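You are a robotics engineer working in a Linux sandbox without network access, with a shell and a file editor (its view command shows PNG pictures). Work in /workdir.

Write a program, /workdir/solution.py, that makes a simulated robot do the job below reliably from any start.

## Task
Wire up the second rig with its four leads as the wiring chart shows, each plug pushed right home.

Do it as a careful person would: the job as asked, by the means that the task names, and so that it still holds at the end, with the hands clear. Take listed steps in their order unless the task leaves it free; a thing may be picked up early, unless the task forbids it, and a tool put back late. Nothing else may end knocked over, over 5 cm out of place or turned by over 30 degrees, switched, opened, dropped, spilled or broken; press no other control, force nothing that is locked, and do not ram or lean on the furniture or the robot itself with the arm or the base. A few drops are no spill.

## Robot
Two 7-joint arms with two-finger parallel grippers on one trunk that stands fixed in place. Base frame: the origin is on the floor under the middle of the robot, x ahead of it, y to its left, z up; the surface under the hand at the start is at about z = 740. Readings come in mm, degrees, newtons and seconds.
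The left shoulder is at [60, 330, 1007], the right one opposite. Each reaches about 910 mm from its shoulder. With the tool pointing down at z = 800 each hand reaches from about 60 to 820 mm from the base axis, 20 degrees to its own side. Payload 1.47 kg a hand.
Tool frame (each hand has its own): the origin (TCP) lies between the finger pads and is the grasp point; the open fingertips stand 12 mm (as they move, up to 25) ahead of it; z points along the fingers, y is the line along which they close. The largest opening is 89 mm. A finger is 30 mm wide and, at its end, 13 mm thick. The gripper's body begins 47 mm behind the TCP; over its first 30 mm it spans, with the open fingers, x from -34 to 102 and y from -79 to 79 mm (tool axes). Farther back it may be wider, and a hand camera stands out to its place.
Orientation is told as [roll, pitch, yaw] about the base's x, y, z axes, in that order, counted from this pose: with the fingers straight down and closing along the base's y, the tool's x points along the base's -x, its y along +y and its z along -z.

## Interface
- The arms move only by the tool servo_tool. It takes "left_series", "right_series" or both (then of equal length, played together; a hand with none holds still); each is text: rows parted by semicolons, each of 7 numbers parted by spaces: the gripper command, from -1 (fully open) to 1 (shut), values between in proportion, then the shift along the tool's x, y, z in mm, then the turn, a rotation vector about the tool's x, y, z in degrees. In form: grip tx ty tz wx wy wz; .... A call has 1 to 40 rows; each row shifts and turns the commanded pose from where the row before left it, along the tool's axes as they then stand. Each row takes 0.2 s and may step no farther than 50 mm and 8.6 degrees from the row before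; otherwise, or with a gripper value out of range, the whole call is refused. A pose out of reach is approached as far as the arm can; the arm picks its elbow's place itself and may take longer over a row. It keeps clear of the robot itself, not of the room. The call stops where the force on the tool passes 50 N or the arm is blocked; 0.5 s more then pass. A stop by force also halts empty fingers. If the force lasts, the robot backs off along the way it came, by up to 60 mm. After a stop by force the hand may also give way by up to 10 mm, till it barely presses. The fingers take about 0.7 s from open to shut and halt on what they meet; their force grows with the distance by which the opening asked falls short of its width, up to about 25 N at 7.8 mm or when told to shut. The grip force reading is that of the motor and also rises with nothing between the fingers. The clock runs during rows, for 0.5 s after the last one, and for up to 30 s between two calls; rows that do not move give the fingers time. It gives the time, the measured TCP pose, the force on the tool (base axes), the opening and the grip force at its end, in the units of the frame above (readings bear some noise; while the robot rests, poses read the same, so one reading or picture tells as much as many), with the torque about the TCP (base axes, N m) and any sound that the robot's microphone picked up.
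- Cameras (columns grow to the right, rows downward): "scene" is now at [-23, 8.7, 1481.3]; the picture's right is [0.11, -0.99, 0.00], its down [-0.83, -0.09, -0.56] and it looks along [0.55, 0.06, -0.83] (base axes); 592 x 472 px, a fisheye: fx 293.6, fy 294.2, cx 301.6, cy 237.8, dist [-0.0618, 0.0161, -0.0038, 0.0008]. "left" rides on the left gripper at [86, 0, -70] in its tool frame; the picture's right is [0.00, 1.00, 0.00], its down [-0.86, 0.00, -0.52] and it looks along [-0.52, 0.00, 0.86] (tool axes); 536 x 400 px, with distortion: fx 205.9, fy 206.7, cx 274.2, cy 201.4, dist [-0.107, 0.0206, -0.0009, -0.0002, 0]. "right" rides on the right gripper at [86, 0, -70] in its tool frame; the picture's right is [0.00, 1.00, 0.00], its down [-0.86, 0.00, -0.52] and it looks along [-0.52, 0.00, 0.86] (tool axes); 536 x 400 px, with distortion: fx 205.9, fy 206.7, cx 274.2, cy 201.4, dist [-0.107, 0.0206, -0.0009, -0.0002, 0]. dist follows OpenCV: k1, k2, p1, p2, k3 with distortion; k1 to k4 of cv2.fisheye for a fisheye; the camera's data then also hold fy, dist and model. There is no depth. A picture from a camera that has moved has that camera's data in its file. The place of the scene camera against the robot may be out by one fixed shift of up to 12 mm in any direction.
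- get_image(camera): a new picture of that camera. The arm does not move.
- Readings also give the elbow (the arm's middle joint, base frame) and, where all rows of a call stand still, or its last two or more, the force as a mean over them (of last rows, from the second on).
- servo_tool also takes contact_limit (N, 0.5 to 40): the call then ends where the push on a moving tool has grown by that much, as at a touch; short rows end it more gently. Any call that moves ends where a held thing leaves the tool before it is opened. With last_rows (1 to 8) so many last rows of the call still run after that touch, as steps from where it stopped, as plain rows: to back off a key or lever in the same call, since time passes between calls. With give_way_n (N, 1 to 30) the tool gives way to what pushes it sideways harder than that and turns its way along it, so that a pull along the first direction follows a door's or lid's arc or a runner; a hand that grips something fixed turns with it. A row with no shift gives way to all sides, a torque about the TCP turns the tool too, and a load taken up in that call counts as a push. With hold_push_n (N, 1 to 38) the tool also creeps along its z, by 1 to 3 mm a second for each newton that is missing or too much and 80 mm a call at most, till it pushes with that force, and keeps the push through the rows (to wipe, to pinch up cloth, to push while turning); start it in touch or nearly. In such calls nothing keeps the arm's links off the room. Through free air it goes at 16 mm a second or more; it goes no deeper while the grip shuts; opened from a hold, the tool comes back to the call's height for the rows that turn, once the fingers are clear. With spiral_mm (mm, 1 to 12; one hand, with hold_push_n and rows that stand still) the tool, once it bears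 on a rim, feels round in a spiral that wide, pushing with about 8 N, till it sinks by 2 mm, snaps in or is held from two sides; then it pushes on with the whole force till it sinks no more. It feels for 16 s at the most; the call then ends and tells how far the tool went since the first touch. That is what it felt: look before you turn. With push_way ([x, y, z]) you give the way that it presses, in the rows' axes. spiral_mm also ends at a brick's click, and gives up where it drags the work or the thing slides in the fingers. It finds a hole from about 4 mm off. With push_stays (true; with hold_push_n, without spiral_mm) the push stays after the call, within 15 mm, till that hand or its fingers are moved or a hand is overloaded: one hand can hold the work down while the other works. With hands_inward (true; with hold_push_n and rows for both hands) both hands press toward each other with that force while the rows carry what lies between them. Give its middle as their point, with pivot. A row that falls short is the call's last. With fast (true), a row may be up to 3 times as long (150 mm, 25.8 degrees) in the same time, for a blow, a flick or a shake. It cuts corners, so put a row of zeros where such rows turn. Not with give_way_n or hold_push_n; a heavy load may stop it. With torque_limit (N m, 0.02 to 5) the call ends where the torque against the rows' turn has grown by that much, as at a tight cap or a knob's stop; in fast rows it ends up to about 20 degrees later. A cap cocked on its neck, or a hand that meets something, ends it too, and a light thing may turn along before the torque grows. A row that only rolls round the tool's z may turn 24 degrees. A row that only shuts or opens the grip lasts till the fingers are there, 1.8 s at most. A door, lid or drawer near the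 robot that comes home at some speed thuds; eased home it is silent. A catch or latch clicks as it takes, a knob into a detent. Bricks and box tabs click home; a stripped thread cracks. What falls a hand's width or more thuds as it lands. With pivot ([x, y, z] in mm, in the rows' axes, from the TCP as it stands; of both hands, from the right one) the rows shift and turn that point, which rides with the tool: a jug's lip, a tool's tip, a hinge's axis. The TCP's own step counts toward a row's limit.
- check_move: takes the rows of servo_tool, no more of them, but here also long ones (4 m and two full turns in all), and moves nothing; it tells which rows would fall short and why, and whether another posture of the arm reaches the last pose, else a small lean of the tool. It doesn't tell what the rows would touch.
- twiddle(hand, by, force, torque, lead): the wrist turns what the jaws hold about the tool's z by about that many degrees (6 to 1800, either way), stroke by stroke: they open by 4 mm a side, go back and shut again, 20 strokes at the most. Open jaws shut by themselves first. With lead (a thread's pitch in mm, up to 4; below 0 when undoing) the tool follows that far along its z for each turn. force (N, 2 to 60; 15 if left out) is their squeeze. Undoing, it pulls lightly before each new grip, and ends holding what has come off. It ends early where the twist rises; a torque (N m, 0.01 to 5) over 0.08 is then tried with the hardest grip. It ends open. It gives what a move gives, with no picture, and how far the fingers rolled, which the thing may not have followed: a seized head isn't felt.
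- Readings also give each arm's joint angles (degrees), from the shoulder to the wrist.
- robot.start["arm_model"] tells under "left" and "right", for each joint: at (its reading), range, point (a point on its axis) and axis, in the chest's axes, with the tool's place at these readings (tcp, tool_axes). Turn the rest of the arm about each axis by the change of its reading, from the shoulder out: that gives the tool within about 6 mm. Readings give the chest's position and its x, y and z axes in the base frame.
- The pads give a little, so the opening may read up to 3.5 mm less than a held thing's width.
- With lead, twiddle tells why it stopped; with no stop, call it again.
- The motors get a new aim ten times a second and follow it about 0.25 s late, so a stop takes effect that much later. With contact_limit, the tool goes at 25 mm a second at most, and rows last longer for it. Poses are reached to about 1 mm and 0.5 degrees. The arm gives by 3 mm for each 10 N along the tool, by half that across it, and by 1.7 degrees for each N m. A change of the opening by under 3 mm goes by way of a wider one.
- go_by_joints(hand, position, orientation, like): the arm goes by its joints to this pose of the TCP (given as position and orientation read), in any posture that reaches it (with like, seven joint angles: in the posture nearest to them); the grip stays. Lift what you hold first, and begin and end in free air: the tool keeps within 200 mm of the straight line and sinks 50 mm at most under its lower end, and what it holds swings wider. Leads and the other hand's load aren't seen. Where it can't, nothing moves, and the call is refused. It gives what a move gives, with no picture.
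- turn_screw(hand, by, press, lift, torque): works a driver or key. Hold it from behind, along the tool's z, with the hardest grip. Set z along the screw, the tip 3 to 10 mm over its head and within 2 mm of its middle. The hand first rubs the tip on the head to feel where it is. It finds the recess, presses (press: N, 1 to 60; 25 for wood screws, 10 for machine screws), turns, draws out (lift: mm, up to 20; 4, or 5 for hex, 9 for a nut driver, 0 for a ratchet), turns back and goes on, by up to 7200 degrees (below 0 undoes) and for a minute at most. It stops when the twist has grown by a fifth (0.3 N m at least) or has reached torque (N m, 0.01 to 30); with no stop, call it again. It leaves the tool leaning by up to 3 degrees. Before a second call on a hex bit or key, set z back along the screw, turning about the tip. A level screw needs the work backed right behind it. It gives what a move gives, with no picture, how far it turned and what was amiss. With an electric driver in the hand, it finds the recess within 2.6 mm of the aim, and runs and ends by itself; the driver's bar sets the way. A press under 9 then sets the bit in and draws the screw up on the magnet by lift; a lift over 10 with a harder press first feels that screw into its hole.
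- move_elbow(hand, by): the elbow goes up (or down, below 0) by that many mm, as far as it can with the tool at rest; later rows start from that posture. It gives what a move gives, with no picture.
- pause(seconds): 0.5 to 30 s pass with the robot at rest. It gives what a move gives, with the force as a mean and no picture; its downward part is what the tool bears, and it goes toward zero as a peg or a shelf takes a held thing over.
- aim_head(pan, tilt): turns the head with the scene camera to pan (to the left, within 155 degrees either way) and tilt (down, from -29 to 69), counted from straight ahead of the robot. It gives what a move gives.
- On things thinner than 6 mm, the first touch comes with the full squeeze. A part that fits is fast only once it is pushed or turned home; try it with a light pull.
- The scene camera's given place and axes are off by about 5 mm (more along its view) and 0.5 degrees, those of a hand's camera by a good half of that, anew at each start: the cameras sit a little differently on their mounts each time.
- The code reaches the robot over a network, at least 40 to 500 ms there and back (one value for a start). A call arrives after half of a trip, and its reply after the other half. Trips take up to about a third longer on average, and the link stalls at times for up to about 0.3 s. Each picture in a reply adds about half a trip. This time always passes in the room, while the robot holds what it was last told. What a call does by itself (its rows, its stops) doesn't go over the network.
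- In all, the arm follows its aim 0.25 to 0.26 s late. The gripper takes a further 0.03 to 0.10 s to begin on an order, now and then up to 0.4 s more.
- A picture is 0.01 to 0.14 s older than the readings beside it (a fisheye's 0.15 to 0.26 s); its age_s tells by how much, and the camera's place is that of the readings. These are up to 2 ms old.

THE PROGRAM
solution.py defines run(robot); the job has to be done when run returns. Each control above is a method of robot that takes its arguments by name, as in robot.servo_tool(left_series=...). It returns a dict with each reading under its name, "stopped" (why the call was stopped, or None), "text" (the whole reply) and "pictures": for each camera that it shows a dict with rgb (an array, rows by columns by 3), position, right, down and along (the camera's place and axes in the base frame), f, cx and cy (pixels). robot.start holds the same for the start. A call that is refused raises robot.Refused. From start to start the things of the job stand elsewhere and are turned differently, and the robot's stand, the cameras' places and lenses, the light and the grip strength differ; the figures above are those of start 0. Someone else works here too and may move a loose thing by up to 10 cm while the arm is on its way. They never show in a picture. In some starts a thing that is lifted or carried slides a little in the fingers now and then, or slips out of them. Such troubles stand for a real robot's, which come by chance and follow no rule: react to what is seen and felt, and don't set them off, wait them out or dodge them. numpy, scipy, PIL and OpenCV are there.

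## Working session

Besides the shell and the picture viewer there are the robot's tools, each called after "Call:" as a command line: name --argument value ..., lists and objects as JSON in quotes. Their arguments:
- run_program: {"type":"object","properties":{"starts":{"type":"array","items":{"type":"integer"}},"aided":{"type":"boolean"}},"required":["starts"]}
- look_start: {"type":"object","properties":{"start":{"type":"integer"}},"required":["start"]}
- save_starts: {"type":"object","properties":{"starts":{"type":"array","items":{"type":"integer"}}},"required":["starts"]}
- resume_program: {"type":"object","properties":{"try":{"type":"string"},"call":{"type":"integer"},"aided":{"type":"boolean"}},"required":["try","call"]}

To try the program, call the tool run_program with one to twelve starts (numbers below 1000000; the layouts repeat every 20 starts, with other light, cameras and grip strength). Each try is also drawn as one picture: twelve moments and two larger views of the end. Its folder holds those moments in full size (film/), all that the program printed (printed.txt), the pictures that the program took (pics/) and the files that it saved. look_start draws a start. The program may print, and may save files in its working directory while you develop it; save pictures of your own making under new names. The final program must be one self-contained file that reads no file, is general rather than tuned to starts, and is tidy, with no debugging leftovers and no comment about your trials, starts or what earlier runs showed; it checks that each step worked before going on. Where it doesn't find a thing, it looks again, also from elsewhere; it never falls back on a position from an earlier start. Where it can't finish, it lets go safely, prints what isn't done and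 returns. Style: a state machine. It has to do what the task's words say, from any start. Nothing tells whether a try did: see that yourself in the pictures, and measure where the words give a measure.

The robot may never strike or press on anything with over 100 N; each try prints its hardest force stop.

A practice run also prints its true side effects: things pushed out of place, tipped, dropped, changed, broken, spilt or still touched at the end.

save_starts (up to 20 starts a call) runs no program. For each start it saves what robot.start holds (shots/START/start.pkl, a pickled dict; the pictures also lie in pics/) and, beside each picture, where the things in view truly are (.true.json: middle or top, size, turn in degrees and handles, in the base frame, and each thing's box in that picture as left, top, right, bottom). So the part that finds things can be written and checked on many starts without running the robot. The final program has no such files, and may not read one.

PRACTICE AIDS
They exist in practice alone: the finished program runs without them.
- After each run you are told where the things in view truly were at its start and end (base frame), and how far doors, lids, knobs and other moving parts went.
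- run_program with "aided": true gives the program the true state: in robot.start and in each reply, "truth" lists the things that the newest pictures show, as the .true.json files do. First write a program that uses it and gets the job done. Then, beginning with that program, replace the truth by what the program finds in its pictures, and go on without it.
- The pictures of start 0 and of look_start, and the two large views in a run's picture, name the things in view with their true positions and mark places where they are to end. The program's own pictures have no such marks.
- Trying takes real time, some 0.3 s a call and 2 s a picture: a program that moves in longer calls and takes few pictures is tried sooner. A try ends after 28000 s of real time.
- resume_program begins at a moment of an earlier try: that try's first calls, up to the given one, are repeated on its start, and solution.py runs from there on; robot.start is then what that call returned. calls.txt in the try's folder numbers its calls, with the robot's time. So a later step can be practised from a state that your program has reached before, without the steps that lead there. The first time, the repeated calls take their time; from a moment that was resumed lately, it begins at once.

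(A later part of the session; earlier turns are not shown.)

```bash
cd /workdir && cat src/70_job.py
```

```text
# ----------------------------------------------------------------------------------------- the job

# Where the left hand looks from; the right hand mirrors it.
# For the rig: x, y, z and pitch.
SEARCH_POSES = [(470, 180, 1020, -15), (400, 260, 1080, -15), (360, 130, 1060, -5)]
# For the sockets: the place along the front that is looked at, yaw, pitch, roll and distance.
SURVEY_POSES = [(150, 0, -30, 0, 200), (50, 0, -25, 22, 185), (150, 32, -25, 0, 175),
                (150, 0, -5, 0, 190), (150, -32, -25, 0, 175), (215, 0, -25, -22, 185)]
# For the table: before the front, along it and over the table.
TABLE_POSES = [(125, 145, 230), (215, 230, 200), (90, 250, 170), (200, 125, 170), (80, 125, 160)]
REST_POSE = (190, 400, 230)
OPENING_POSE = (400, 380, 1050)
CAMERA = np.array([86.0, 0, -70])
TRAVEL_HEIGHT, CLEAR_HEIGHT = 105, 220


def nearer_hand(place):
    return "left" if place[1] > 0 else "right"


class Job:
    """The state machine: each state is a method that does one step and returns the next state."""

    def __init__(self, robot):
        self.arms, self.rig, self.surveyed = Arms(robot), None, False
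        self.seated, self.doubtful = set(), set()
        # By socket: how often its plug was handled, and how often that went wrong since it was last shifted.
        self.tries, self.misses = Counter(), Counter()
        self.plans, self.vantages, self.rounds = [], 0, 0
        self.move = self.pickup = self.in_hand = None

    def run(self):
        state = self.prepare
        while state:
            try:
                state = state()
            except Setback as setback:
                print(f"Setback: {setback}.")
                state = self.recover

    # Finding the rig

    def prepare(self):
        """Brings both arms into their working posture, high over the table."""
        for hand in sorted(HANDS, key=lambda hand: -abs(self.arms.pose(hand)[0][1])):
            with suppress(Setback):
                self.arms.untwist(hand, np.multiply(OPENING_POSE, [1, HANDS[hand], 1]))
        return self.locate

    def locate(self):
        """Looks for the row of boxes, from other places too if it does not show."""
        views = []
        for x, y, z, pitch in SEARCH_POSES:
            for hand, side in HANDS.items():
                self.arms.go(hand, np.array([x, side * y, z], float), attitude(0, pitch))
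                views.append(self.arms.look(hand))
            self.rig = find_rig(views[-2:]) or find_rig(views)
            if self.rig:
                return self.survey
        raise Setback("the rig was not found")

    def survey(self):
        """Measures the sockets and the cameras' seats from several sides with each hand."""
        views = []
        for hand, side in HANDS.items():
            self.rest_other(hand)
            for along, yaw, pitch, roll, distance in SURVEY_POSES:
                tool = attitude(self.rig.yaw + side * yaw, pitch, side * roll)
                to_target = CAMERA + distance * np.array([-0.48, 0, 0.88])
                self.arms.go(hand, self.rig.place(0, side * along, SOCKET_HEIGHT) - tool @ to_target, tool)
                views.append((hand, self.arms.look(hand)))
                if len(views) == 1:
                    self.rig, _ = measure_rig(self.rig, views, dict(self.arms.seats), 20)
        for slack in (8, 3):
            self.rig, support = measure_rig(self.rig, views, self.arms.seats, slack)
        if min(support[socket] for socket in COLOURS) < 2:
            raise Setback("not every socket was seen")
        self.surveyed = True
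        return self.inspect

    # Deciding

    def inspect(self):
        """Maps the table afresh, and checks that the plugs put in so far are still in."""
        self.rounds += 1
        self.plans, self.vantages, self.move = [], 0, None
        self.look_at_table()
        empty = {socket for socket in self.seated | self.doubtful
                 if not self.occupied(socket) and not self.occupied(socket, look_closer=True)}
        self.seated -= empty
        self.doubtful -= empty
        if self.arms.heard("pop") > len(empty):
            self.seated, self.doubtful = set(), self.doubtful | self.seated
        self.arms.forget("pop")
        if len(self.seated) == len(COLOURS) or self.rounds > MOST_ROUNDS:
            return self.finish
        return self.regrip if self.doubtful else self.choose

    def choose(self):
        """Picks the next move; its plug is looked at closely before it is gripped."""
        for move in Planner(self.rig, self.plans, self.loose_plugs(), self.tries, self.misses).moves():
            self.rest_other(move.hand)
            if self.arms.reaches(move.hand, self.route(move)):
                self.move = move
                return self.grip if nearest(self.plans, move.plug).distance(move.plug) < 205 else self.peer
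        if self.vantages == len(TABLE_POSES):
            self.rounds += 10
            return self.inspect
        self.look_at_table()
        return self.choose

    def peer(self):
        """Looks at the chosen plug from close by."""
        move = self.move
        self.plans.append(self.close_up(move.hand, move.plug.centre, move.tool_yaw))
        seen = self.plans[-1].fit(move.plug, [0])
        if len(self.plans) > 24 or (seen.score < LEAST_MATCH and move.plug.score > 0.7):
            raise Setback(f"the {move.plug.colour} plug is not where it was seen")
        return self.choose

    # Handling a plug

    def grip(self):
        """Lowers the fingers about the plug or its cable, and shuts them."""
        arms, move = self.arms, self.move
        hand, grip, tool = move.hand, move.grip, attitude(move.tool_yaw)
        position = self.grip_position(move)
        self.tries[move.socket] += 1
        arms.set_opening(hand, grip.opening)
        self.travel(hand, position + 44 * UP, move.tool_yaw)
        for height in (38, 33):
            arms.go(hand, position + height * UP, tool, 60)
        if arms.feel(hand, -30 * UP, 4):
            raise Setback("the fingers came down on something")
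        for height in (1.5, 0):
            arms.go(hand, position + height * UP, tool, 60)
        arms.work_fingers(hand, 0)
        self.pickup = arms.pose(hand)
        if move.spot:
            if grip.width > CABLE_WIDTH and arms.opening(hand) < 1:
                raise Setback(f"the fingers missed the {move.plug.colour} plug")
            return self.shift
        position, tool = self.pickup
        axis = move.plug.centre * [1, 1, 0] + (self.rig.table + move.plug.shape.height / 2) * UP
        self.in_hand = (axis - position) @ tool * [1, 0, 1]
        return self.carry

    def shift(self):
        """Moves the plug to its clear spot, low over the table, and lets go."""
        arms, move = self.arms, self.move
        position, tool = self.spot_pose(move)
        arms.move(move.hand, self.shift_path(move), 80, contact_limit=MOST_TENSION)
        arms.feel(move.hand, position + 1.5 * UP - arms.aim[move.hand][0], 3)
        self.let_go(move.hand)
        self.misses[move.socket] = 0
        return self.inspect

    def carry(self):
        """Brings the plug before its socket, over the other leads, and checks that it has not slid."""
        before = self.look_at_held()
        self.arms.move(self.move.hand, self.carry_path(self.move), 100, contact_limit=MOST_TENSION)
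        likeness = cv2.matchTemplate(self.look_at_held(), before[40:-40], cv2.TM_CCOEFF_NORMED).ravel()
        if likeness.max() > likeness[35:46].max() + 0.1:
            raise Setback(f"the {self.move.plug.colour} plug slid in the fingers")
        return self.insert

    def insert(self):
        """Leads the tip into the socket, feeling for the hole if it meets the rim."""
        arms, rig, hand, shape = self.arms, self.rig, self.move.hand, self.move.plug.shape
        arms.forget("snap")
        arms.creep(hand, self.home() - (shape.tip + 3) * rig.inward, attitude(rig.yaw), 14 * rig.inward)
        for force, options in ((PUSH / 2, {}), (PUSH - 4, {"spiral_mm": 5})):
            arms.push(hand, force, **options)
            if arms.heard("snap") or self.gap() < shape.tip - 3.5:
                return self.press
        raise Setback(f"the plug did not enter {self.move.socket}")

    def press(self):
        """Pushes the plug home; it is fast if it snaps in or else stands a light pull."""
        arms, hand, socket = self.arms, self.move.hand, self.move.socket
        arms.push(hand, PUSH)
        fast = arms.heard("snap") or self.stands_pull(hand)
        (self.seated if fast else self.doubtful).add(socket)
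        self.misses[socket] += not fast
        self.let_go(hand)
        return self.regrip if fast and self.doubtful else self.inspect

    def regrip(self):
        """Takes hold of a plug that is in its socket but may not be home."""
        arms, rig, socket = self.arms, self.rig, min(self.doubtful)
        shape = SHAPES[COLOURS[socket]]
        plug = Plug(COLOURS[socket], rig.sockets[socket] - shape.length / 2 * rig.inward, rig.yaw)
        hand = nearer_hand(plug.centre)
        grip = Grip(plug.point(shape.length / 2 - GRIP_BEHIND_FRONT - 9), rig.yaw, shape.width, 0)
        self.move = Move(hand, plug, socket, grip, rig.yaw, 0)
        position = grip.centre + (fingertip(grip.opening) - 7) * UP
        arms.set_opening(hand, grip.opening)
        self.travel(hand, position + 20 * UP, rig.yaw)
        arms.go(hand, position + 18 * UP, attitude(rig.yaw), 60)
        if arms.feel(hand, -18 * UP, 3):
            raise Setback("the fingers came down on something")
        arms.work_fingers(hand, 0)
        self.doubtful.remove(socket)
        self.check_width()
        arms.forget("snap")
        return self.press

    def recover(self):
        """Puts down whatever is held, gets the hands clear and starts over."""
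        self.rounds += 1
        if self.move:
            self.misses[self.move.socket] += 1
        try:
            if self.pickup:
                self.put_down(self.move.hand)
            elif self.move:
                self.let_go(self.move.hand)
        except Setback as setback:
            print(f"Setback: {setback}.")
            self.arms.work_fingers(self.move.hand, 35)
        self.move = self.pickup = None
        if self.rounds > (MOST_ROUNDS if self.surveyed else 3):
            return self.finish
        return self.withdraw if self.surveyed else self.prepare

    def withdraw(self):
        for hand in self.hands_inner_first():
            self.rest(hand)
        return self.inspect

    def finish(self):
        """Takes the hands away and tells what is not done."""
        for hand in self.hands_inner_first() if self.rig else ():
            with suppress(Setback):
                self.rest(hand)
        missing = [f"{colour} lead in {socket}" for socket, colour in COLOURS.items() if socket not in self.seated]
        print(f"Not done: {', '.join(missing)}." if missing else "All four leads are plugged in.")

    # Looking

    def look_at_table(self):
        """Adds both hands' views from the next vantage."""
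        before, along, height = TABLE_POSES[self.vantages]
        self.vantages += 1
        for hand in self.hands_inner_first():
            self.arms.set_opening(hand, 89)
            if self.arms.twisted(hand):
                self.rest(hand)
            self.arms.move(hand, self.path(hand, self.rig.place(before, HANDS[hand] * along, height), self.rig.yaw))
        self.plans += [Plan(self.arms.look(hand), self.rig) for hand in HANDS]

    def close_up(self, hand, place, yaw):
        self.travel(hand, self.close_up_position(place, yaw), yaw)
        return Plan(self.arms.look(hand), self.rig, reach=200)

    def close_up_position(self, place, yaw):
        return place * [1, 1, 0] + 25 * heading(yaw)[0] + (self.rig.table + TRAVEL_HEIGHT) * UP

    def occupied(self, socket, look_closer=False):
        """Whether a plug of the right colour stands out of a socket."""
        plug = Plug(COLOURS[socket], self.rig.sockets[socket] - 25 * self.rig.inward, self.rig.yaw)
        if look_closer:
            place = plug.centre - 20 * self.rig.inward
            self.plans.append(self.close_up(nearer_hand(place), place, self.rig.yaw))
        plan = nearest(self.plans, plug)
        return plan.read(plan.inks[plug.colour], plug.point(np.arange(-12, 5))).mean() > 0.5

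    def loose_plugs(self):
        """The plugs on the table, by socket; a lead's left plug is for its left socket."""
        pairs = {}
        for colour, sockets in CHART.items():
            taken = [self.rig.sockets[socket] for socket in sockets if socket in self.seated]
            free = [socket for socket in sockets if socket not in self.seated]
            plugs = [plug for plug in find_plugs(self.plans, colour)
                     if not any(self.hides(plug, place) for place in taken)] if free else []
            plugs = sorted(plugs[:len(free)], key=lambda plug: -self.rig.along(plug.centre))
            if len(plugs) == len(free) or self.vantages > 1:
                pairs.update(zip(free, plugs))
        return pairs

    def hides(self, plug, socket):
        """Whether what seems to be a plug on the table is the plug in a socket, or its cable."""
        eye = nearest(self.plans, plug).eye
        raised = eye + (plug.centre - eye) * (socket[2] - eye[2]) / (plug.centre[2] - eye[2])
        return self.rig.before(raised) < 55 and abs((raised - socket) @ self.rig.left) < 9

    def look_at_held(self):
        """The edges across the top of the plug between the fingers, as the hand's camera sees them."""
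        hand, plug = self.move.hand, self.move.plug
        self.check_width()
        view = self.arms.look(hand)
        top = view.tcp + view.tool @ self.in_hand + (plug.shape.height / 2 - 0.5) * UP
        ends, sides = plug.shape.length / 2, plug.shape.width / 2 - 1.5
        strip = Sheet(top, view.tool[:, 0], (-ends - 14, ends + 20), view.tool[:, 1], (-sides, sides), 0.25)
        slopes = gaussian_filter1d(np.log(view.sample(strip.points)[0] + 20), 3, axis=0, order=1)
        return np.sqrt(np.linalg.norm(slopes, axis=-1)).astype(np.float32)

    # Feeling

    def check_width(self):
        plug = self.move.plug
        if abs(self.arms.opening(self.move.hand) - plug.shape.width) > 2:
            raise Setback(f"the fingers do not hold the {plug.colour} plug by its sides")

    def home(self):
        """Where the TCP is when the plug in the hand is home."""
        front = self.rig.sockets[self.move.socket] - self.move.plug.shape.length / 2 * self.rig.inward
        return front - attitude(self.rig.yaw) @ self.in_hand

    def gap(self):
        return (self.home() - self.arms.pose(self.move.hand)[0]) @ self.rig.inward

    def stands_pull(self, hand):
        """Whether the plug stays in under a light pull; it is pushed home again afterwards."""
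        arms, inward = self.arms, self.rig.inward
        arms.feel(hand, arms.pose(hand)[0] - arms.aim[hand][0], 40)
        for _ in range(5):
            arms.feel(hand, -1.5 * inward, 40)
            fast = arms.force(hand) @ inward > 3.5
            if fast:
                break
        arms.push(hand, PUSH)
        return fast or arms.heard("snap")

    # Moving

    def path(self, hand, position, yaw):
        """The way to a pose with the fingers down: up, across and down again."""
        start, tool = self.arms.aim[hand]
        level = self.rig.table + TRAVEL_HEIGHT
        first, last = (place + max(level - place[2], 0) * UP for place in (start, position))
        halfway = attitude((self.arms.yaw(hand) + yaw) / 2)
        turning = [((first + last) / 2, halfway)] if abs(self.arms.yaw(hand) - yaw) > 120 else []
        return [(first, tool), *turning, (last, attitude(yaw)), (position, attitude(yaw))]

    def hands_inner_first(self):
        return sorted(HANDS, key=lambda hand: HANDS[hand] * self.rig.along(self.arms.pose(hand)[0]))

    def travel(self, hand, position, yaw):
        self.rest_other(hand)
        self.arms.move(hand, self.path(hand, position, yaw))

    def rest(self, hand):
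        """Takes a hand out to its own side; by its joints, from high up, if the arm is twisted or stuck."""
        arms, (before, along, height) = self.arms, REST_POSE
        place = self.rig.place(before, HANDS[hand] * along, height)
        if np.linalg.norm(arms.pose(hand)[0] - place) > 20:
            with suppress(Setback):
                arms.move(hand, self.path(hand, place, self.rig.yaw))
        position, tool = arms.aim[hand]
        if arms.twisted(hand) or np.linalg.norm(position - place) > 20:
            arms.go(hand, position * [1, 1, 0] + place[2] * UP, tool)
            arms.untwist(hand, place)

    def rest_other(self, hand):
        self.rest(next(other for other in HANDS if other != hand))

    def grip_position(self, move):
        clearance = 1 if move.grip.width == CABLE_WIDTH else 2.5
        return move.grip.centre * [1, 1, 0] + (self.rig.table + clearance + fingertip(move.grip.width)) * UP

    def lift_path(self, move, height):
        """Up from the grip, and back from the boxes far enough to turn."""
        lifted, tool = self.grip_position(move) + height * UP, attitude(move.tool_yaw)
        return [(lifted, tool), (lifted - max(65 - self.rig.before(lifted), 0) * self.rig.inward, tool)]

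    def carry_path(self, move):
        path = self.lift_path(move, 42)
        staging = self.rig.sockets[move.socket] * [1, 1, 0] - 75 * self.rig.inward + path[0][0][2] * UP
        return path + [(staging, attitude(self.rig.yaw))]

    def spot_pose(self, move):
        turn = wrap(move.spot.yaw - move.plug.yaw)
        offset = Rotation.from_euler("z", turn, degrees=True).apply(self.grip_position(move) - move.plug.centre)
        return move.spot.centre + offset, attitude(move.tool_yaw + turn)

    def shift_path(self, move):
        position, tool = self.spot_pose(move)
        height = 14 if move.grip.width == CABLE_WIDTH else 40
        return self.lift_path(move, height) + [(position + height * UP, tool)]

    def route(self, move):
        """All the poses that a move leads through."""
        route = self.path(move.hand, self.close_up_position(move.plug.centre, move.tool_yaw), move.tool_yaw)
        route.append((self.grip_position(move), attitude(move.tool_yaw)))
        if move.spot:
            return route + self.shift_path(move)
        return route + self.carry_path(move) + [(self.rig.sockets[move.socket] + 22 * UP, attitude(self.rig.yaw))]

    def put_down(self, hand):
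        position, tool = self.arms.aim[hand]
        if position[2] > self.pickup[0][2] + 5 and self.arms.opening(hand) > 0.8:
            position = position - max(90 - self.rig.before(position), 0) * self.rig.inward
            self.arms.go(hand, position, tool, 60)
            self.arms.feel(hand, (self.pickup[0][2] + 1 - position[2]) * UP, 3)
        self.let_go(hand)

    def let_go(self, hand):
        """Opens the fingers a little and draws them up; a cable that hangs on them is given slack to fall off."""
        arms, rig = self.arms, self.rig
        arms.work_fingers(hand, max(arms.opening(hand) + 10, self.move.grip.opening))
        self.pickup = None
        position, tool = arms.pose(hand)[0], arms.aim[hand][1]
        position = position - np.clip(30 - rig.before(position), 0, 8) * rig.inward
        arms.move(hand, [(position + 4 * UP, tool), (position + 30 * UP, tool)], 100)
        for _ in range(4):
            if not arms.feel(hand, (rig.table + CLEAR_HEIGHT - arms.aim[hand][0][2]) * UP, 2.5, step=5):
                return
            pull = arms.force(hand) * [1, 1, 0]
            position = arms.aim[hand][0] + 50 * pull / max(np.linalg.norm(pull), 1)
            position[2] = max(position[2] - 40, rig.table + TRAVEL_HEIGHT)
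            arms.go(hand, position, tool, 100)
            arms.work_fingers(hand, 89)


def run(robot):
    Job(robot).run()
```

```bash
cd /workdir && cat src/90_dev.py; cat ed.py; cat lv.py; cat tl.py; cat t15.py; ls; ls tries 2>/dev/null | tail -30
```

```text
# ---- development logging
import pickle, time, json, traceback
_log=open('log.txt','w'); _views=[]; _truth={}
def note(*a): print(*a,file=_log,flush=True)
def _f(v,n=1): return '['+' '.join(f'{x:.{n}f}' for x in np.ravel(v))+']'
def _pl(p): return f'{p.colour}{_f(p.centre[:2],0)}{p.yaw:.0f}°s{p.score:.2f}'
class Spy:
    def __init__(s,robot): s.r=robot; s.start=robot.start; s.n=0; s.pics=0; s.clock=0
    def __getattr__(s,name):
        def call(**k):
            rep=getattr(s.r,name)(**k); s.n+=1; s.clock=rep.get('clock',s.clock)
            if name=='servo_tool':
                hs=[h for h in HANDS if h+'_series' in k]
                extra=[l for l in rep['text'].splitlines() if not l.split(':')[0].replace('left_','').replace('right_','') in ('clock','position','orientation','contact_force','wrist_torque','gripper_width','grip_force','joint angles','elbow','chest position','chest axes','head pan, tilt')]
                note(f"    #{s.n} t{s.clock:.0f}",*[f"{h[0]} {_f(rep[h+'_position'])} {_f(rep[h+'_orientation'])} F{_f(rep[h+'_contact_force'])} w{rep[h+'_gripper_width']} q{_f(rep[h+'_joint angles'],0)}" for h in hs],{a:b for a,b in k.items() if 'series' not in a} or '',' | '.join(extra)[:300])
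            elif name=='go_by_joints': note(f'    #{s.n} t{s.clock:.0f} JOINTS',k['hand'],_f(rep[k['hand']+'_joint angles'],0),rep['stopped'])
            elif name=='check_move':
                if 'short' in rep['text']: note(f"    #{s.n} check",rep['text'][:160].replace('\n',' '))
            elif name=='get_image':
                s.pics+=1; s.truth=rep.get('truth')
                note(f"    #{s.n} pic {len(_views)} {k['camera']}",*([f"{t['name'][0]}{_f(t['centre'],0)}{t['yaw']+90:.0f}/{t['tilt']}" for t in s.truth if 'plug' in t['name']] if s.truth else []))
            return rep
        return call
def _wrap(cls,name,after=None):
    f=getattr(cls,name)
    def g(self,*a,**k):
        if after is None: note(name.upper())
        r=f(self,*a,**k)
        if after: after(self,r,*a,**k)
        return r
    g.__name__=name; setattr(cls,name,g)
for _n in 'prepare withdraw locate survey inspect choose peer grip shift carry insert press regrip recover finish'.split(): _wrap(Job,_n)
def _keep(arms,v,hand):
    p=dict(v.picture); p['rgb']=cv2.imencode('.png',np.asarray(p['rgb']))[1]
    _views.append((hand,p,v.tcp,v.tool,v.opening,getattr(arms.robot,'truth',None),arms.robot.n))
_wrap(Arms,'look',_keep)
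_wrap(Job,'loose_plugs',lambda j,r: note('  loose',*[f'{s}:{_pl(p)}' for s,p in r.items()]))
_wrap(Job,'gap',lambda j,r: note(f'  gap {r:.1f} off',_f(j.arms.pose(j.move.hand)[0]-j.home())))
_wrap(Job,'occupied',lambda j,r,s,**k: r or note('  not occupied',s,k))
_wrap(Job,'route',lambda j,r,m: note(f'  try {m.hand} {m.socket} {_pl(m.plug)} grip{_f(m.grip.centre[:2],0)} w{m.grip.width} c{m.grip.cost:.2f} tool{m.tool_yaw:.0f} cost{m.cost:.2f}',_pl(m.spot) if m.spot else ''))
_Setback_init=Setback.__init__
def _si(self,m): note('  SETBACK',m); _Setback_init(self,m)
Setback.__init__=_si
def run(robot):
    spy=Spy(robot); job=Job(spy)
    try: job.run()
    except Exception: note(traceback.format_exc()); raise
    finally:
        note('END rounds',job.rounds,'clock',spy.clock,'calls',spy.n,'seated',len(job.seated))
        pickle.dump(dict(views=_views,seats=job.arms.seats,rig=job.rig and (job.rig.middle,job.rig.yaw,job.rig.sockets)),open('data.pkl','wb'))
def sub(path,old,new):
    s=open(path).read(); assert s.count(old)==1,(path,old[:60],s.count(old)); open(path,'w').write(s.replace(old,new))
def between(path,a,b,new):
    s=open(path).read(); i=s.index(a); j=s.index(b,i); open(path,'w').write(s[:i]+new+s[j:])
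A='src/60_arms.py'; J='src/70_job.py'; P='src/50_plan.py'; H='src/10_head.py'; L='src/40_leads.py'; D='src/90_dev.py'; R='src/30_rig.py'; W='src/20_view.py'
import sys,re,glob
run=sys.argv[1]; mode=sys.argv[2] if len(sys.argv)>2 else 's'
def clean(l):
    l=re.sub(r"(left|right)_mean force: \[[^]]*\]( \| )?","",l); l=re.sub(r"(left|right) joints allow[^]]*\]( \| )?","",l)
    l=l.replace(", 'push_way': [-1, 0, 0]","").replace("the force on the tool changed by as much as was asked; the commanded","touch")
    return l.strip()
for d in sorted((glob.glob(f'runs/{run}') or glob.glob(f'runs/{run}*'))):
    L=[clean(l) for l in open(d+'/log.txt').read().splitlines()]
    print('==',d)
    if mode=='s':
        out=[];last=None;n=0
        for l in L:
            m=re.match(r'#(\d+)',l)
            if m: n=int(m.group(1))
            if l.startswith('try'): last=l
            if l=='GRIP' and ('w3.5' in last or last.count('°')>1): out.append(f'{n} shift '+last[4:])
            if re.search('SETBACK|END|not occ|spiral|pop|thud|Traceback|Error|REGRIP',l): out.append(f'{n} '+(re.sub(r'#.*spiral_mm.*?}','spiral',l))[:170])
        print('\n'.join(out))
    elif mode=='g':
        for l in L:
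            if re.search(sys.argv[3],l): print(l[:int(sys.argv[4]) if len(sys.argv)>4 else 200])
    else:
        a,b=int(sys.argv[2]),int(sys.argv[3]); n=0
        for l in L:
            m=re.match(r'#(\d+)',l)
            if m: n=int(m.group(1))
            if a<=n<=b: print(l[:int(sys.argv[4]) if len(sys.argv)>4 else 170])
import glob,json,cv2,numpy as np,pickle,sys,time
src=''.join(open(f).read() for f in sorted(glob.glob('/workdir/src/[1-8]*.py')))
exec(compile(src,'main','exec'),globals())
def save(path,rgb): cv2.imwrite(path,np.ascontiguousarray(np.clip(rgb,0,255).astype(np.uint8)[:,:,::-1]))
def loadview(path,opening=89,seat=np.zeros(6)):
    p=json.load(open(path.replace('.png','.json')));p['rgb']=cv2.imread(path)[:,:,::-1].copy()
    r,d,a=(np.array(p[k]) for k in('right','down','along'))
    x=-0.8563*d-0.5164*a; z=-0.5164*d+0.8563*a
    tool=np.array([x,r,z]).T
    return View(p,np.array(p['position'])-tool@[86,0,-70],tool,opening,seat)
def inkimg(p):
    im=np.zeros(p.seen.shape+(3,),np.float32)+40*p.seen[...,None]
    for c,rgb in dict(red=(255,0,0),blue=(40,90,255),yellow=(255,220,0),white=(255,255,255)).items(): im+=p.inks[c][...,None]*np.array(rgb)*.85
    return np.clip(im,0,255)
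def drawplug(im,sheet,pl,col=(0,255,0)):
    L,W=pl.shape.length/2,pl.shape.width/2
    pts=sheet.cell(pl.point(np.array([L,-L,-L,L,L+8,L]),np.array([W,W,-W,-W,0,W])))[:,::-1]
    cv2.polylines(im,[np.round(pts*16).astype(np.int32)],False,col,1,cv2.LINE_AA,4)
def loadrun(d):
    D=pickle.load(open(f'/workdir/runs/{d}/data.pkl','rb')); rig=Rig(*D['rig'][:2]); rig.sockets=D['rig'][2]; V=[]
    for h,p,t,R,o,tr,n in D['views']:
        p=dict(p); p['rgb']=cv2.imdecode(p['rgb'],1); v=View(p,t,R,o,D['seats'][h]); v.hand,v.truth,v.n=h,tr,n; V.append(v)
    return rig,V
# history of seated plugs that deviate
from tl import *
import re
for d in sorted(glob.glob(f'runs/{sys.argv[1]}*')):
    D=pickle.load(open(d+'/data.pkl','rb')); S=D['rig'][2]; last={}; out=[]
    for h,p,t,R,o,tr,n in D['views']:
        for T in tr or []:
            if 'plug' not in T['name'] or T['centre'][2]<760 or o<30: continue
            c=np.array(T['centre']); s=min(S,key=lambda s:np.linalg.norm(S[s]-c))
            if np.linalg.norm(S[s]-c)>25: continue
            e=c-S[s]+[10.7 if 'yellow' in T['name'] else 13.2,0,0]
            k=(round(c[0]),round(c[1]),round(c[2]),round(T['yaw']+90),T['tilt'])
            bad=np.abs(e).max()>1.3 or abs(k[3])>1 or abs(k[4]-90)>1
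            if k!=last.get(s,(0,0))[0] and (bad or last.get(s,(0,0))[1]): out.append(f'#{n} {s} {np.round(e,1)} yaw{k[3]} tilt{k[4]}')
            last[s]=(k,bad)
    print(d,'; '.join(out))
base.py
cal008.pkl
e1.py
e2.py
e3.py
ed.py
exp1.py
geo.py
kin.py
lg.py
log.txt
lv.py
mont.py
pics
runs
shots
solution.py
src
src_v1
start0
t1.py
t10.py
t11.py
t12.py
t13.py
t14.py
t15.py
t16.py
t2.py
t3.py
t4.py
t5.py
t6.py
t7.py
t8.py
t9.py
tl.py
tops.py
v
```

```bash
cd /workdir && ls runs | tail -30; python3 t15.py 017; python3 t15.py 016; python3 lv.py 017
```

```text
008_start25
009_start0
010_start1
010_start10
010_start11
010_start14
010_start5
010_start8
011_start1
012_start0
013_start0
014_start0
015_start1
015_start13
015_start8
015_start9
016_start13
016_start2
016_start3
016_start4
016_start6
016_start8
017_start43
017_start44
017_start46
017_start47
017_start52
017_start53
017_start55
017_start56
runs/017_start43 #64 camera OUT [-1.4 -0.2 -0.1] yaw0 tilt89; #93 camera OUT [-1.4 -0.2 -0.1] yaw0 tilt90; #290 computer ARM [-2.5  4.6 -0.2] yaw-16 tilt91; #315 driver DATA [-1.3  2.7 -0.2] yaw-8 tilt90; #315 computer ARM [-2.5  4.6 -0.2] yaw-17 tilt91; #335 driver DATA [-1.3  1.7 -0.2] yaw-7 tilt90; #335 computer ARM [-2.5  4.6 -0.2] yaw-15 tilt91; #356 driver DATA [-1.3  1.7 -0.2] yaw-6 tilt90; #356 computer ARM [-2.5  4.6 -1.2] yaw-15 tilt92
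runs/017_start44 
runs/017_start46 #122 camera OUT [-0.2 -1.4 -0.9] yaw0 tilt92; #182 camera OUT [-1.2 -1.4 -0.9] yaw0 tilt92; #211 camera OUT [-1.2 -1.4  0.1] yaw0 tilt92
runs/017_start47 #285 computer KEYS [-0.5 -0.5 -0.8] yaw2 tilt90; #306 computer KEYS [-0.5 -0.5 -0.8] yaw1 tilt90; #338 camera OUT [-2.8 -0.3  1.4] yaw1 tilt85
runs/017_start52 
runs/017_start53 
runs/017_start55 
runs/017_start56 #325 camera OUT [-1.9  5.8 -1.3] yaw-19 tilt92; #345 camera OUT [-1.9  5.8 -1.3] yaw-18 tilt92
runs/016_start13 #147 keypad OUT [-1.3 -0.2 -0.4] yaw0 tilt91; #275 driver POWER [ 0.8 -0.9 -0.7] yaw2 tilt91; #297 supply OUT [ 0.3 -1.9 -0.8] yaw4 tilt90; #297 driver POWER [-0.2 -1.9 -0.7] yaw4 tilt90; #318 supply OUT [ 0.3 -1.9 -0.8] yaw3 tilt90
runs/016_start2 
runs/016_start3 #203 driver DATA [-1.1  0.2  0.8] yaw0 tilt88; #258 driver DATA [-1.1  0.2 -0.2] yaw0 tilt89; #307 computer ARM [-0.7  0.1  0.7] yaw0 tilt87
runs/016_start4 #247 camera OUT [-1.6 -1.1 -1.9] yaw1 tilt96; #267 camera OUT [-2.6 -2.1 -1.9] yaw5 tilt95; #295 camera OUT [-2.6 -2.1 -1.9] yaw4 tilt94
runs/016_start6 #226 computer ARM [-1.9  1.1 -2.3] yaw-1 tilt95; #295 computer ARM [-1.9  1.1 -1.3] yaw-1 tilt94; #324 computer ARM [-1.9  1.1 -1.3] yaw0 tilt94
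runs/016_start8 #279 computer ARM [-0.3 -0.2  0.9] yaw0 tilt88
== runs/017_start43
220 shift left supply OUT red[503 104]4°s0.79 grip[489 103] w12 c2.39 tool4 cost23.25 red[503 164]0°s1.00
270 shift left driver POWER red[508 43]-20°s0.78 grip[424 83] w3.5 c4.63 tool141 cost26.51 red[467 110]-71°s1.00
279 SETBACK a move was stopped: stopped in row 7 (left hand): touch pose now lies on the row's line, as far along as the tool got
291 not occupied computer ARM {}
294 shift left driver POWER red[506 47]-43°s0.78 grip[430 116] w3.5 c0.88 tool-43 cost25.79 red[465 111]-69°s1.00
303 SETBACK a move was stopped: stopped in row 9 (left hand): touch pose now lies on the row's line, as far along as the tool got
316 not occupied computer ARM {}
319 shift left driver POWER red[482 89]-60°s0.90 grip[472 107] w12 c0.69 tool-60 cost26.78 red[437 28]0°s1.00
340 shift left driver POWER red[492 49]-30°s0.93 grip[454 75] w3.5 c2.97 tool-47 cost31.61 red[426 38]32°s1.00
388 END rounds 16 clock 855.6 calls 388 seated 8
== runs/017_start44
185 shift right keypad OUT yellow[526 -163]-33°s0.95 grip[488 -137] w3.5 c0.60 tool-35 cost21.62 yellow[490 -107]-69°s1.00
291 END rounds 10 clock 572.1 calls 291 seated 8
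== runs/017_start46
272 END rounds 9 clock 508.7 calls 272 seated 8
== runs/017_start47
214 shift left driver DATA blue[402 190]28°s0.88 grip[363 167] w3.5 c0.60 tool40 cost21.38 blue[348 166]17°s1.00
269 shift right camera OUT white[516 -132]8°s0.82 grip[456 -140] w3.5 c0.68 tool5 cost21.95 white[435 -211]61°s1.00
290 shift right camera OUT white[440 -207]71°s0.75 grip[447 -187] w17 c1.83 tool-109 cost25.28 white[515 -267]0°s1.00
341 END rounds 12 clock 656.8 calls 341 seated 8
== runs/017_start52
216 shift left driver DATA blue[423 190]51°s0.92 grip[428 195] w17 c0.30 tool51 cost21.21 blue[484 100]0°s1.00
266 shift right camera OUT white[436 -101]30°s0.90 grip[365 -127] w3.5 c0.76 tool-5 cost23.39 white[375 -176]77°s1.00
314 END rounds 11 clock 678.0 calls 314 seated 8
== runs/017_start53
216 shift right driver POWER red[482 -8]-72°s0.89 grip[482 -8] w12 c0.00 tool-72 cost21.10 red[467 -23]-0°s1.00
266 shift left driver DATA blue[444 233]59°s0.94 grip[402 159] w3.5 c0.80 tool63 cost22.11 blue[446 124]106°s1.00
301 SETBACK the blue plug slid in the fingers
342 END rounds 13 clock 686.2 calls 342 seated 8
== runs/017_start55
244 shift right driver POWER red[511 14]-70°s0.81 grip[515 1] w12 c0.27 tool-70 cost21.52 red[481 -31]0°s1.00
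292 END rounds 10 clock 565.0 calls 292 seated 8
== runs/017_start56
214 shift left supply OUT red[531 31]-70°s0.81 grip[502 121] w3.5 c0.92 tool109 cost22.56 red[526 67]-86°s1.00
238 shift left supply OUT red[530 74]-85°s0.92 grip[530 74] w12 c0.00 tool95 cost24.06 red[530 -16]-0°s1.00
288 shift right keypad OUT yellow[561 -289]-30°s0.78 grip[483 -236] w3.5 c4.39 tool-39 cost25.97 yellow[530 -202]-85°s1.00
309 shift right keypad OUT yellow[562 -288]-30°s0.78 grip[556 -285] w12 c3.12 tool-30 cost27.02 yellow[563 -228]-0°s1.00
326 not occupied camera OUT {}
329 not occupied camera OUT {'look_closer': True}
329 shift right keypad OUT yellow[560 -227]5°s0.91 grip[506 -229] w3.5 c1.56 tool-4 cost27.57 yellow[520 -258]58°s1.00
467 END rounds 47 clock 1048.9 calls 467 seated 7
```

```bash
cd /workdir && cat tops.py; python3 tops.py 017_start56; ls runs/017_start56 runs/017_start56/film | head -40
```

```text
from tl import *
def tops(d,out,cols=3,scale=0.8,sel=None):
    rig,V=loadrun(d); ims=[]
    for i in range(14,len(V)-1):
        if V[i].tcp[2]>960 and V[i+1].tcp[2]>960 and V[i+1].n==V[i].n+1:
            sh=Sheet(rig.place(0,0,6),-rig.inward,(-15,290),-rig.left,(-350,350),1/scale)
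            c,seen=mosaic(V[i:i+2],sh); c=np.clip(c*130/np.median(c[seen]),0,255).astype(np.uint8)
            cv2.putText(c,f'#{V[i].n}',(3,c.shape[0]-5),0,.5,(255,255,0),1); ims.append(c)
    if sel: ims=ims[sel]
    ims+=[ims[0]*0]*(-len(ims)%cols)
    save(out,np.vstack([np.hstack(ims[k:k+cols]) for k in range(0,len(ims),cols)]))
if __name__=='__main__': tops(sys.argv[1],'v/tops.png',sel=eval('np.s_['+sys.argv[2]+']') if len(sys.argv)>2 else None)
runs/017_start56:
calls.txt
data.pkl
film
film.png
log.txt
pics
printed.txt
solution.py

runs/017_start56/film:
00_0s.png
01_42s.png
02_66s.png
03_116s.png
04_178s.png
05_259s.png
06_319s.png
07_449s.png
08_621s.png
09_813s.png
10_905s.png
11_1049s.png
```

View /workdir/v/tops.png

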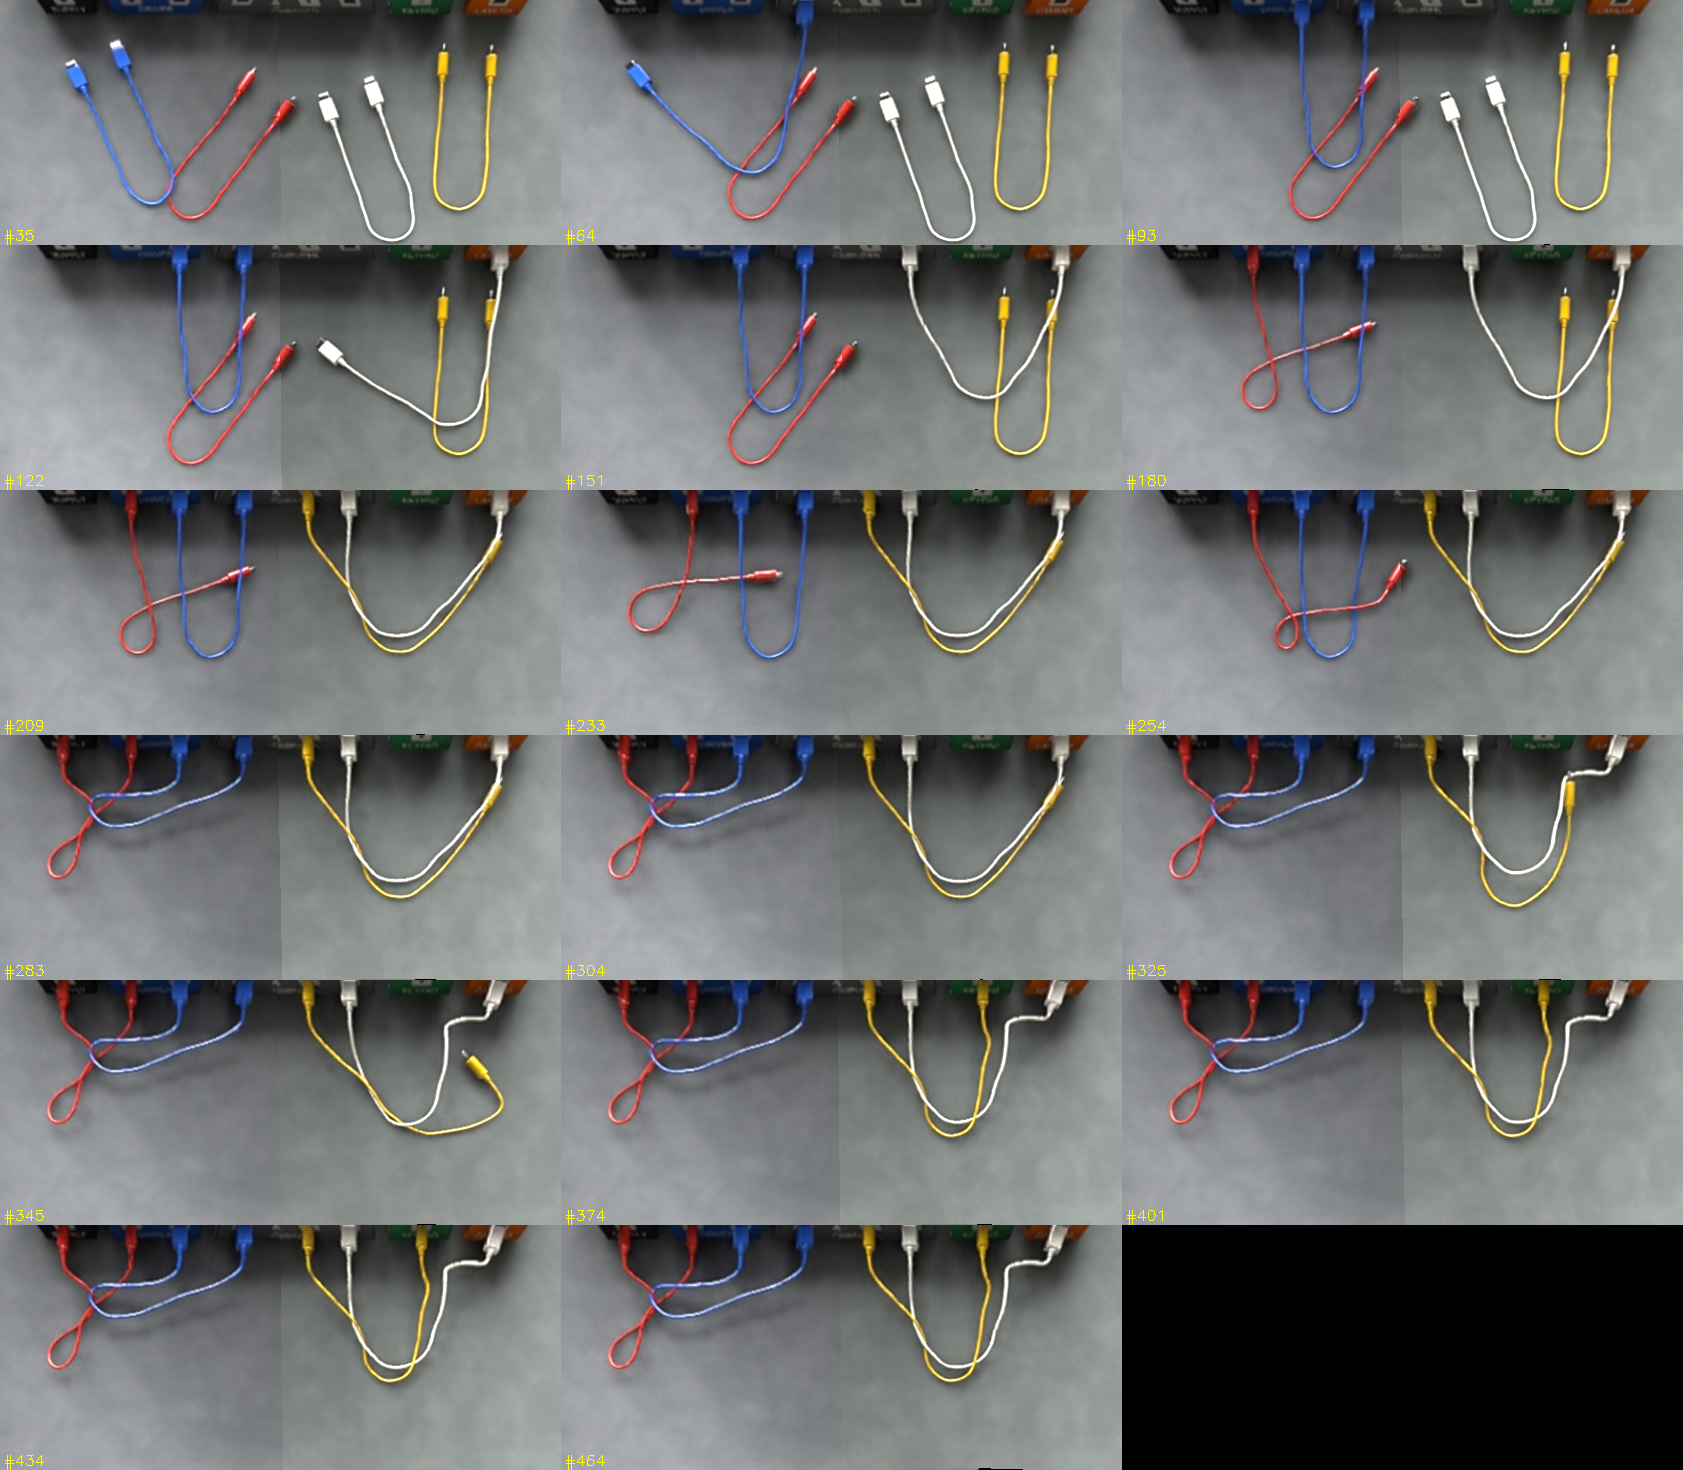

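```bash
cd /workdir && python3 lv.py 017_start47 305 341 260; python3 tops.py 017_start47
```

```text
== runs/017_start47
#305 t597 l [446.2 121.4 970.8] [-0.1 0.0 -0.1] F[-0.6 -0.7 0.6] w88.9 q[-101 9 132 123 -7 63 -146]
#306 pic 58 left r[559 240 766]0/90 r[559 161 766]0/90 b[558 105 766]0/91 b[558 31 766]0/90 y[561 -65 766]1/90 y[561 -197 766]1/90 w[559 -113 766]0/90 w[514 -264 748]17/77
#307 pic 59 right r[559 240 766]0/90 r[559 161 766]0/90 b[558 105 766]0/91 b[558 31 766]0/90 y[561 -65 766]1/90 y[561 -197 766]1/90 w[559 -113 766]0/90 w[514 -264 748]17/77
CHOOSE
loose camera OUT:white[519 -265]22°s0.96
#308 t602 l [380.1 377.4 970.7] [-0.1 0.0 -0.1] F[0.1 0.2 -0.2] w88.9 q[-129 46 132 141 -33 76 -158]
try right camera OUT white[519 -265]22°s0.96 grip[511 -268] w17 c0.00 tool22 cost1.51
PEER
#310 t604 r [540.9 -254.6 845.9] [0.2 0.1 22.5] F[0.3 1.5 -0.3] w88.5 q[-62 65 90 117 -67 79 -150]
#311 pic 60 right r[559 240 766]0/90 r[559 161 766]0/90 b[558 105 766]0/91 b[558 31 766]0/90 y[561 -65 766]1/90 y[561 -197 766]1/90 w[559 -113 766]0/90 w[514 -264 748]17/77
CHOOSE
loose camera OUT:white[517 -263]17°s0.97
try right camera OUT white[517 -263]17°s0.97 grip[510 -266] w17 c0.00 tool17 cost1.51
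GRIP
#313 t607 r [510.0 -265.2 812.1] [-0.1 -0.1 17.6] F[-0.1 0.3 -0.2] w29.0 q[-68 65 88 125 -70 74 -143]
#314 t608 r [510.2 -265.3 806.3] [-0.1 -0.1 17.1] F[-0.5 0.7 -0.3] w29.0 q[-68 66 87 125 -72 74 -142]
#315 t609 r [509.8 -266.0 801.7] [-0.1 -0.1 17.1] F[-0.8 -0.5 -0.6] w29.0 q[-68 66 86 126 -72 74 -142]
#316 t612 r [509.8 -265.6 772.2] [-0.1 -0.1 17.1] F[0.4 0.3 -0.4] w29.0 q[-66 67 82 126 -76 71 -141] {'contact_limit': 4}
#317 t613 r [509.8 -265.2 770.2] [-0.1 -0.1 17.6] F[0.2 0.8 -0.1] w29.0 q[-66 68 82 126 -76 71 -142]
#318 t614 r [509.4 -266.4 768.8] [-0.1 -0.1 17.6] F[-0.4 -0.4 -0.2] w29.0 q[-66 68 82 126 -76 70 -142]
#319 t616 r [509.7 -266.0 768.9] [0.3 0.2 17.6] F[0.1 -1.3 0.3] w17.2 q[-66 68 82 126 -76 71 -142]
CARRY
#320 pic 61 right r[559 240 766]0/90 r[559 161 766]0/90 b[558 105 766]0/91 b[558 31 766]0/90 y[561 -65 766]1/90 y[561 -197 766]1/90 w[559 -113 766]0/90 w[514 -264 748]17/77
#321 t620 r [498.6 -288.2 810.7] [0.1 0.0 0.1] F[-0.9 -0.5 0.0] w17.2 q[-73 64 88 128 -70 73 -128] {'contact_limit': 5}
#322 pic 62 right r[559 240 766]0/90 r[559 161 766]0/90 b[558 105 766]0/91 b[558 31 766]0/90 y[561 -65 766]1/90 y[561 -197 766]1/90 w[559 -113 766]0/90 w[503 -288 790]0/77
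INSERT
#323 t622 r [524.5 -287.5 789.5] [0.1 0.0 0.1] F[-0.3 -0.4 0.2] w17.2 q[-68 65 83 123 -72 71 -129]
#324 t622 r [529.3 -288.4 789.9] [0.1 0.0 0.1] F[0.4 -0.5 -0.4] w17.2 q[-67 65 83 122 -72 71 -130]
#325 t624 r [532.8 -287.3 789.6] [0.1 0.0 0.1] F[-0.4 -0.7 -0.4] w16.9 q[-66 66 82 121 -72 71 -130]
#326 t624 r [536.6 -288.5 789.7] [0.1 0.0 0.1] F[-0.2 -0.5 -0.9] w16.9 q[-66 66 82 120 -72 72 -130]
#327 t626 r [538.5 -287.5 789.7] [0.1 0.0 0.1] F[-0.3 -1.0 0.3] w16.9 q[-65 66 82 120 -72 72 -130]
#328 t628 r [549.2 -287.4 791.6] [0.1 0.4 0.1] F[-7.9 -1.9 4.4] w16.9 q[-64 66 82 117 -71 72 -131] {'hold_push_n': 9.0}
gap 2.8 off [-2.8 0.4 1.8]
PRESS
#329 t630 r [552.1 -287.6 791.2] [-0.2 0.8 0.3] F[-15.3 -1.8 7.0] w16.9 q[-62 66 81 116 -71 73 -132] {'hold_push_n': 18}
#330 t631 r [552.2 -287.7 790.9] [0.1 0.1 0.2] F[-0.7 -0.1 0.7] w16.9 q[-63 66 81 117 -71 72 -131] {'contact_limit': 40}
#331 t632 r [552.1 -287.7 790.8] [0.1 -0.1 0.1] F[6.1 1.1 -4.1] w16.9 q[-63 65 81 117 -71 72 -131] {'contact_limit': 40}
#332 t634 r [554.4 -287.5 791.3] [-0.2 1.2 0.4] F[-18.7 -2.4 5.0] w16.9 q[-62 65 81 115 -70 73 -132] {'hold_push_n': 18} heard: snap
#333 t636 r [554.3 -287.7 791.3] [-0.1 1.0 0.4] F[0.3 -0.9 0.1] w27.6 q[-62 65 81 116 -70 72 -132]
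#334 t638 r [545.3 -288.0 821.2] [0.0 0.3 0.4] F[-0.2 0.4 -0.7] w27.6 q[-65 63 85 118 -67 74 -132]
#335 t644 r [545.7 -288.2 961.9] [0.0 0.3 0.4] F[0.1 -0.8 0.3] w27.6 q[-68 55 100 109 -54 88 -137] {'contact_limit': 2.5}
INSPECT
#336 t647 r [447.8 -167.8 971.6] [-0.2 0.1 0.2] F[0.1 -0.2 0.7] w88.8 q[-66 51 110 122 -47 84 -120]
#337 t650 l [446.6 121.7 970.9] [0.1 0.1 0.4] F[-0.1 1.0 0.2] w88.9 q[-101 9 131 122 -7 64 -145]
#338 pic 63 left r[559 240 766]0/90 r[559 161 766]0/90 b[558 105 766]0/91 b[558 31 766]0/90 y[561 -65 766]1/90 y[561 -197 766]1/90 w[559 -113 766]0/90 w[557 -288 768]1/85
#339 pic 64 right r[559 240 766]0/90 r[559 161 766]0/90 b[558 105 766]0/91 b[558 31 766]0/90 y[561 -65 766]1/90 y[561 -197 766]1/90 w[559 -113 766]0/90 w[557 -288 768]1/85
FINISH
#340 t654 l [381.4 377.8 970.2] [-0.2 0.0 0.3] F[0.2 0.4 -0.3] w88.9 q[-129 46 132 141 -33 76 -157]
#341 t657 r [382.8 -422.6 970.2] [-0.2 0.1 0.2] F[-0.1 -0.2 0.6] w88.8 q[-108 75 123 136 -56 101 -144]
END rounds 12 clock 656.8 calls 341 seated 8
```

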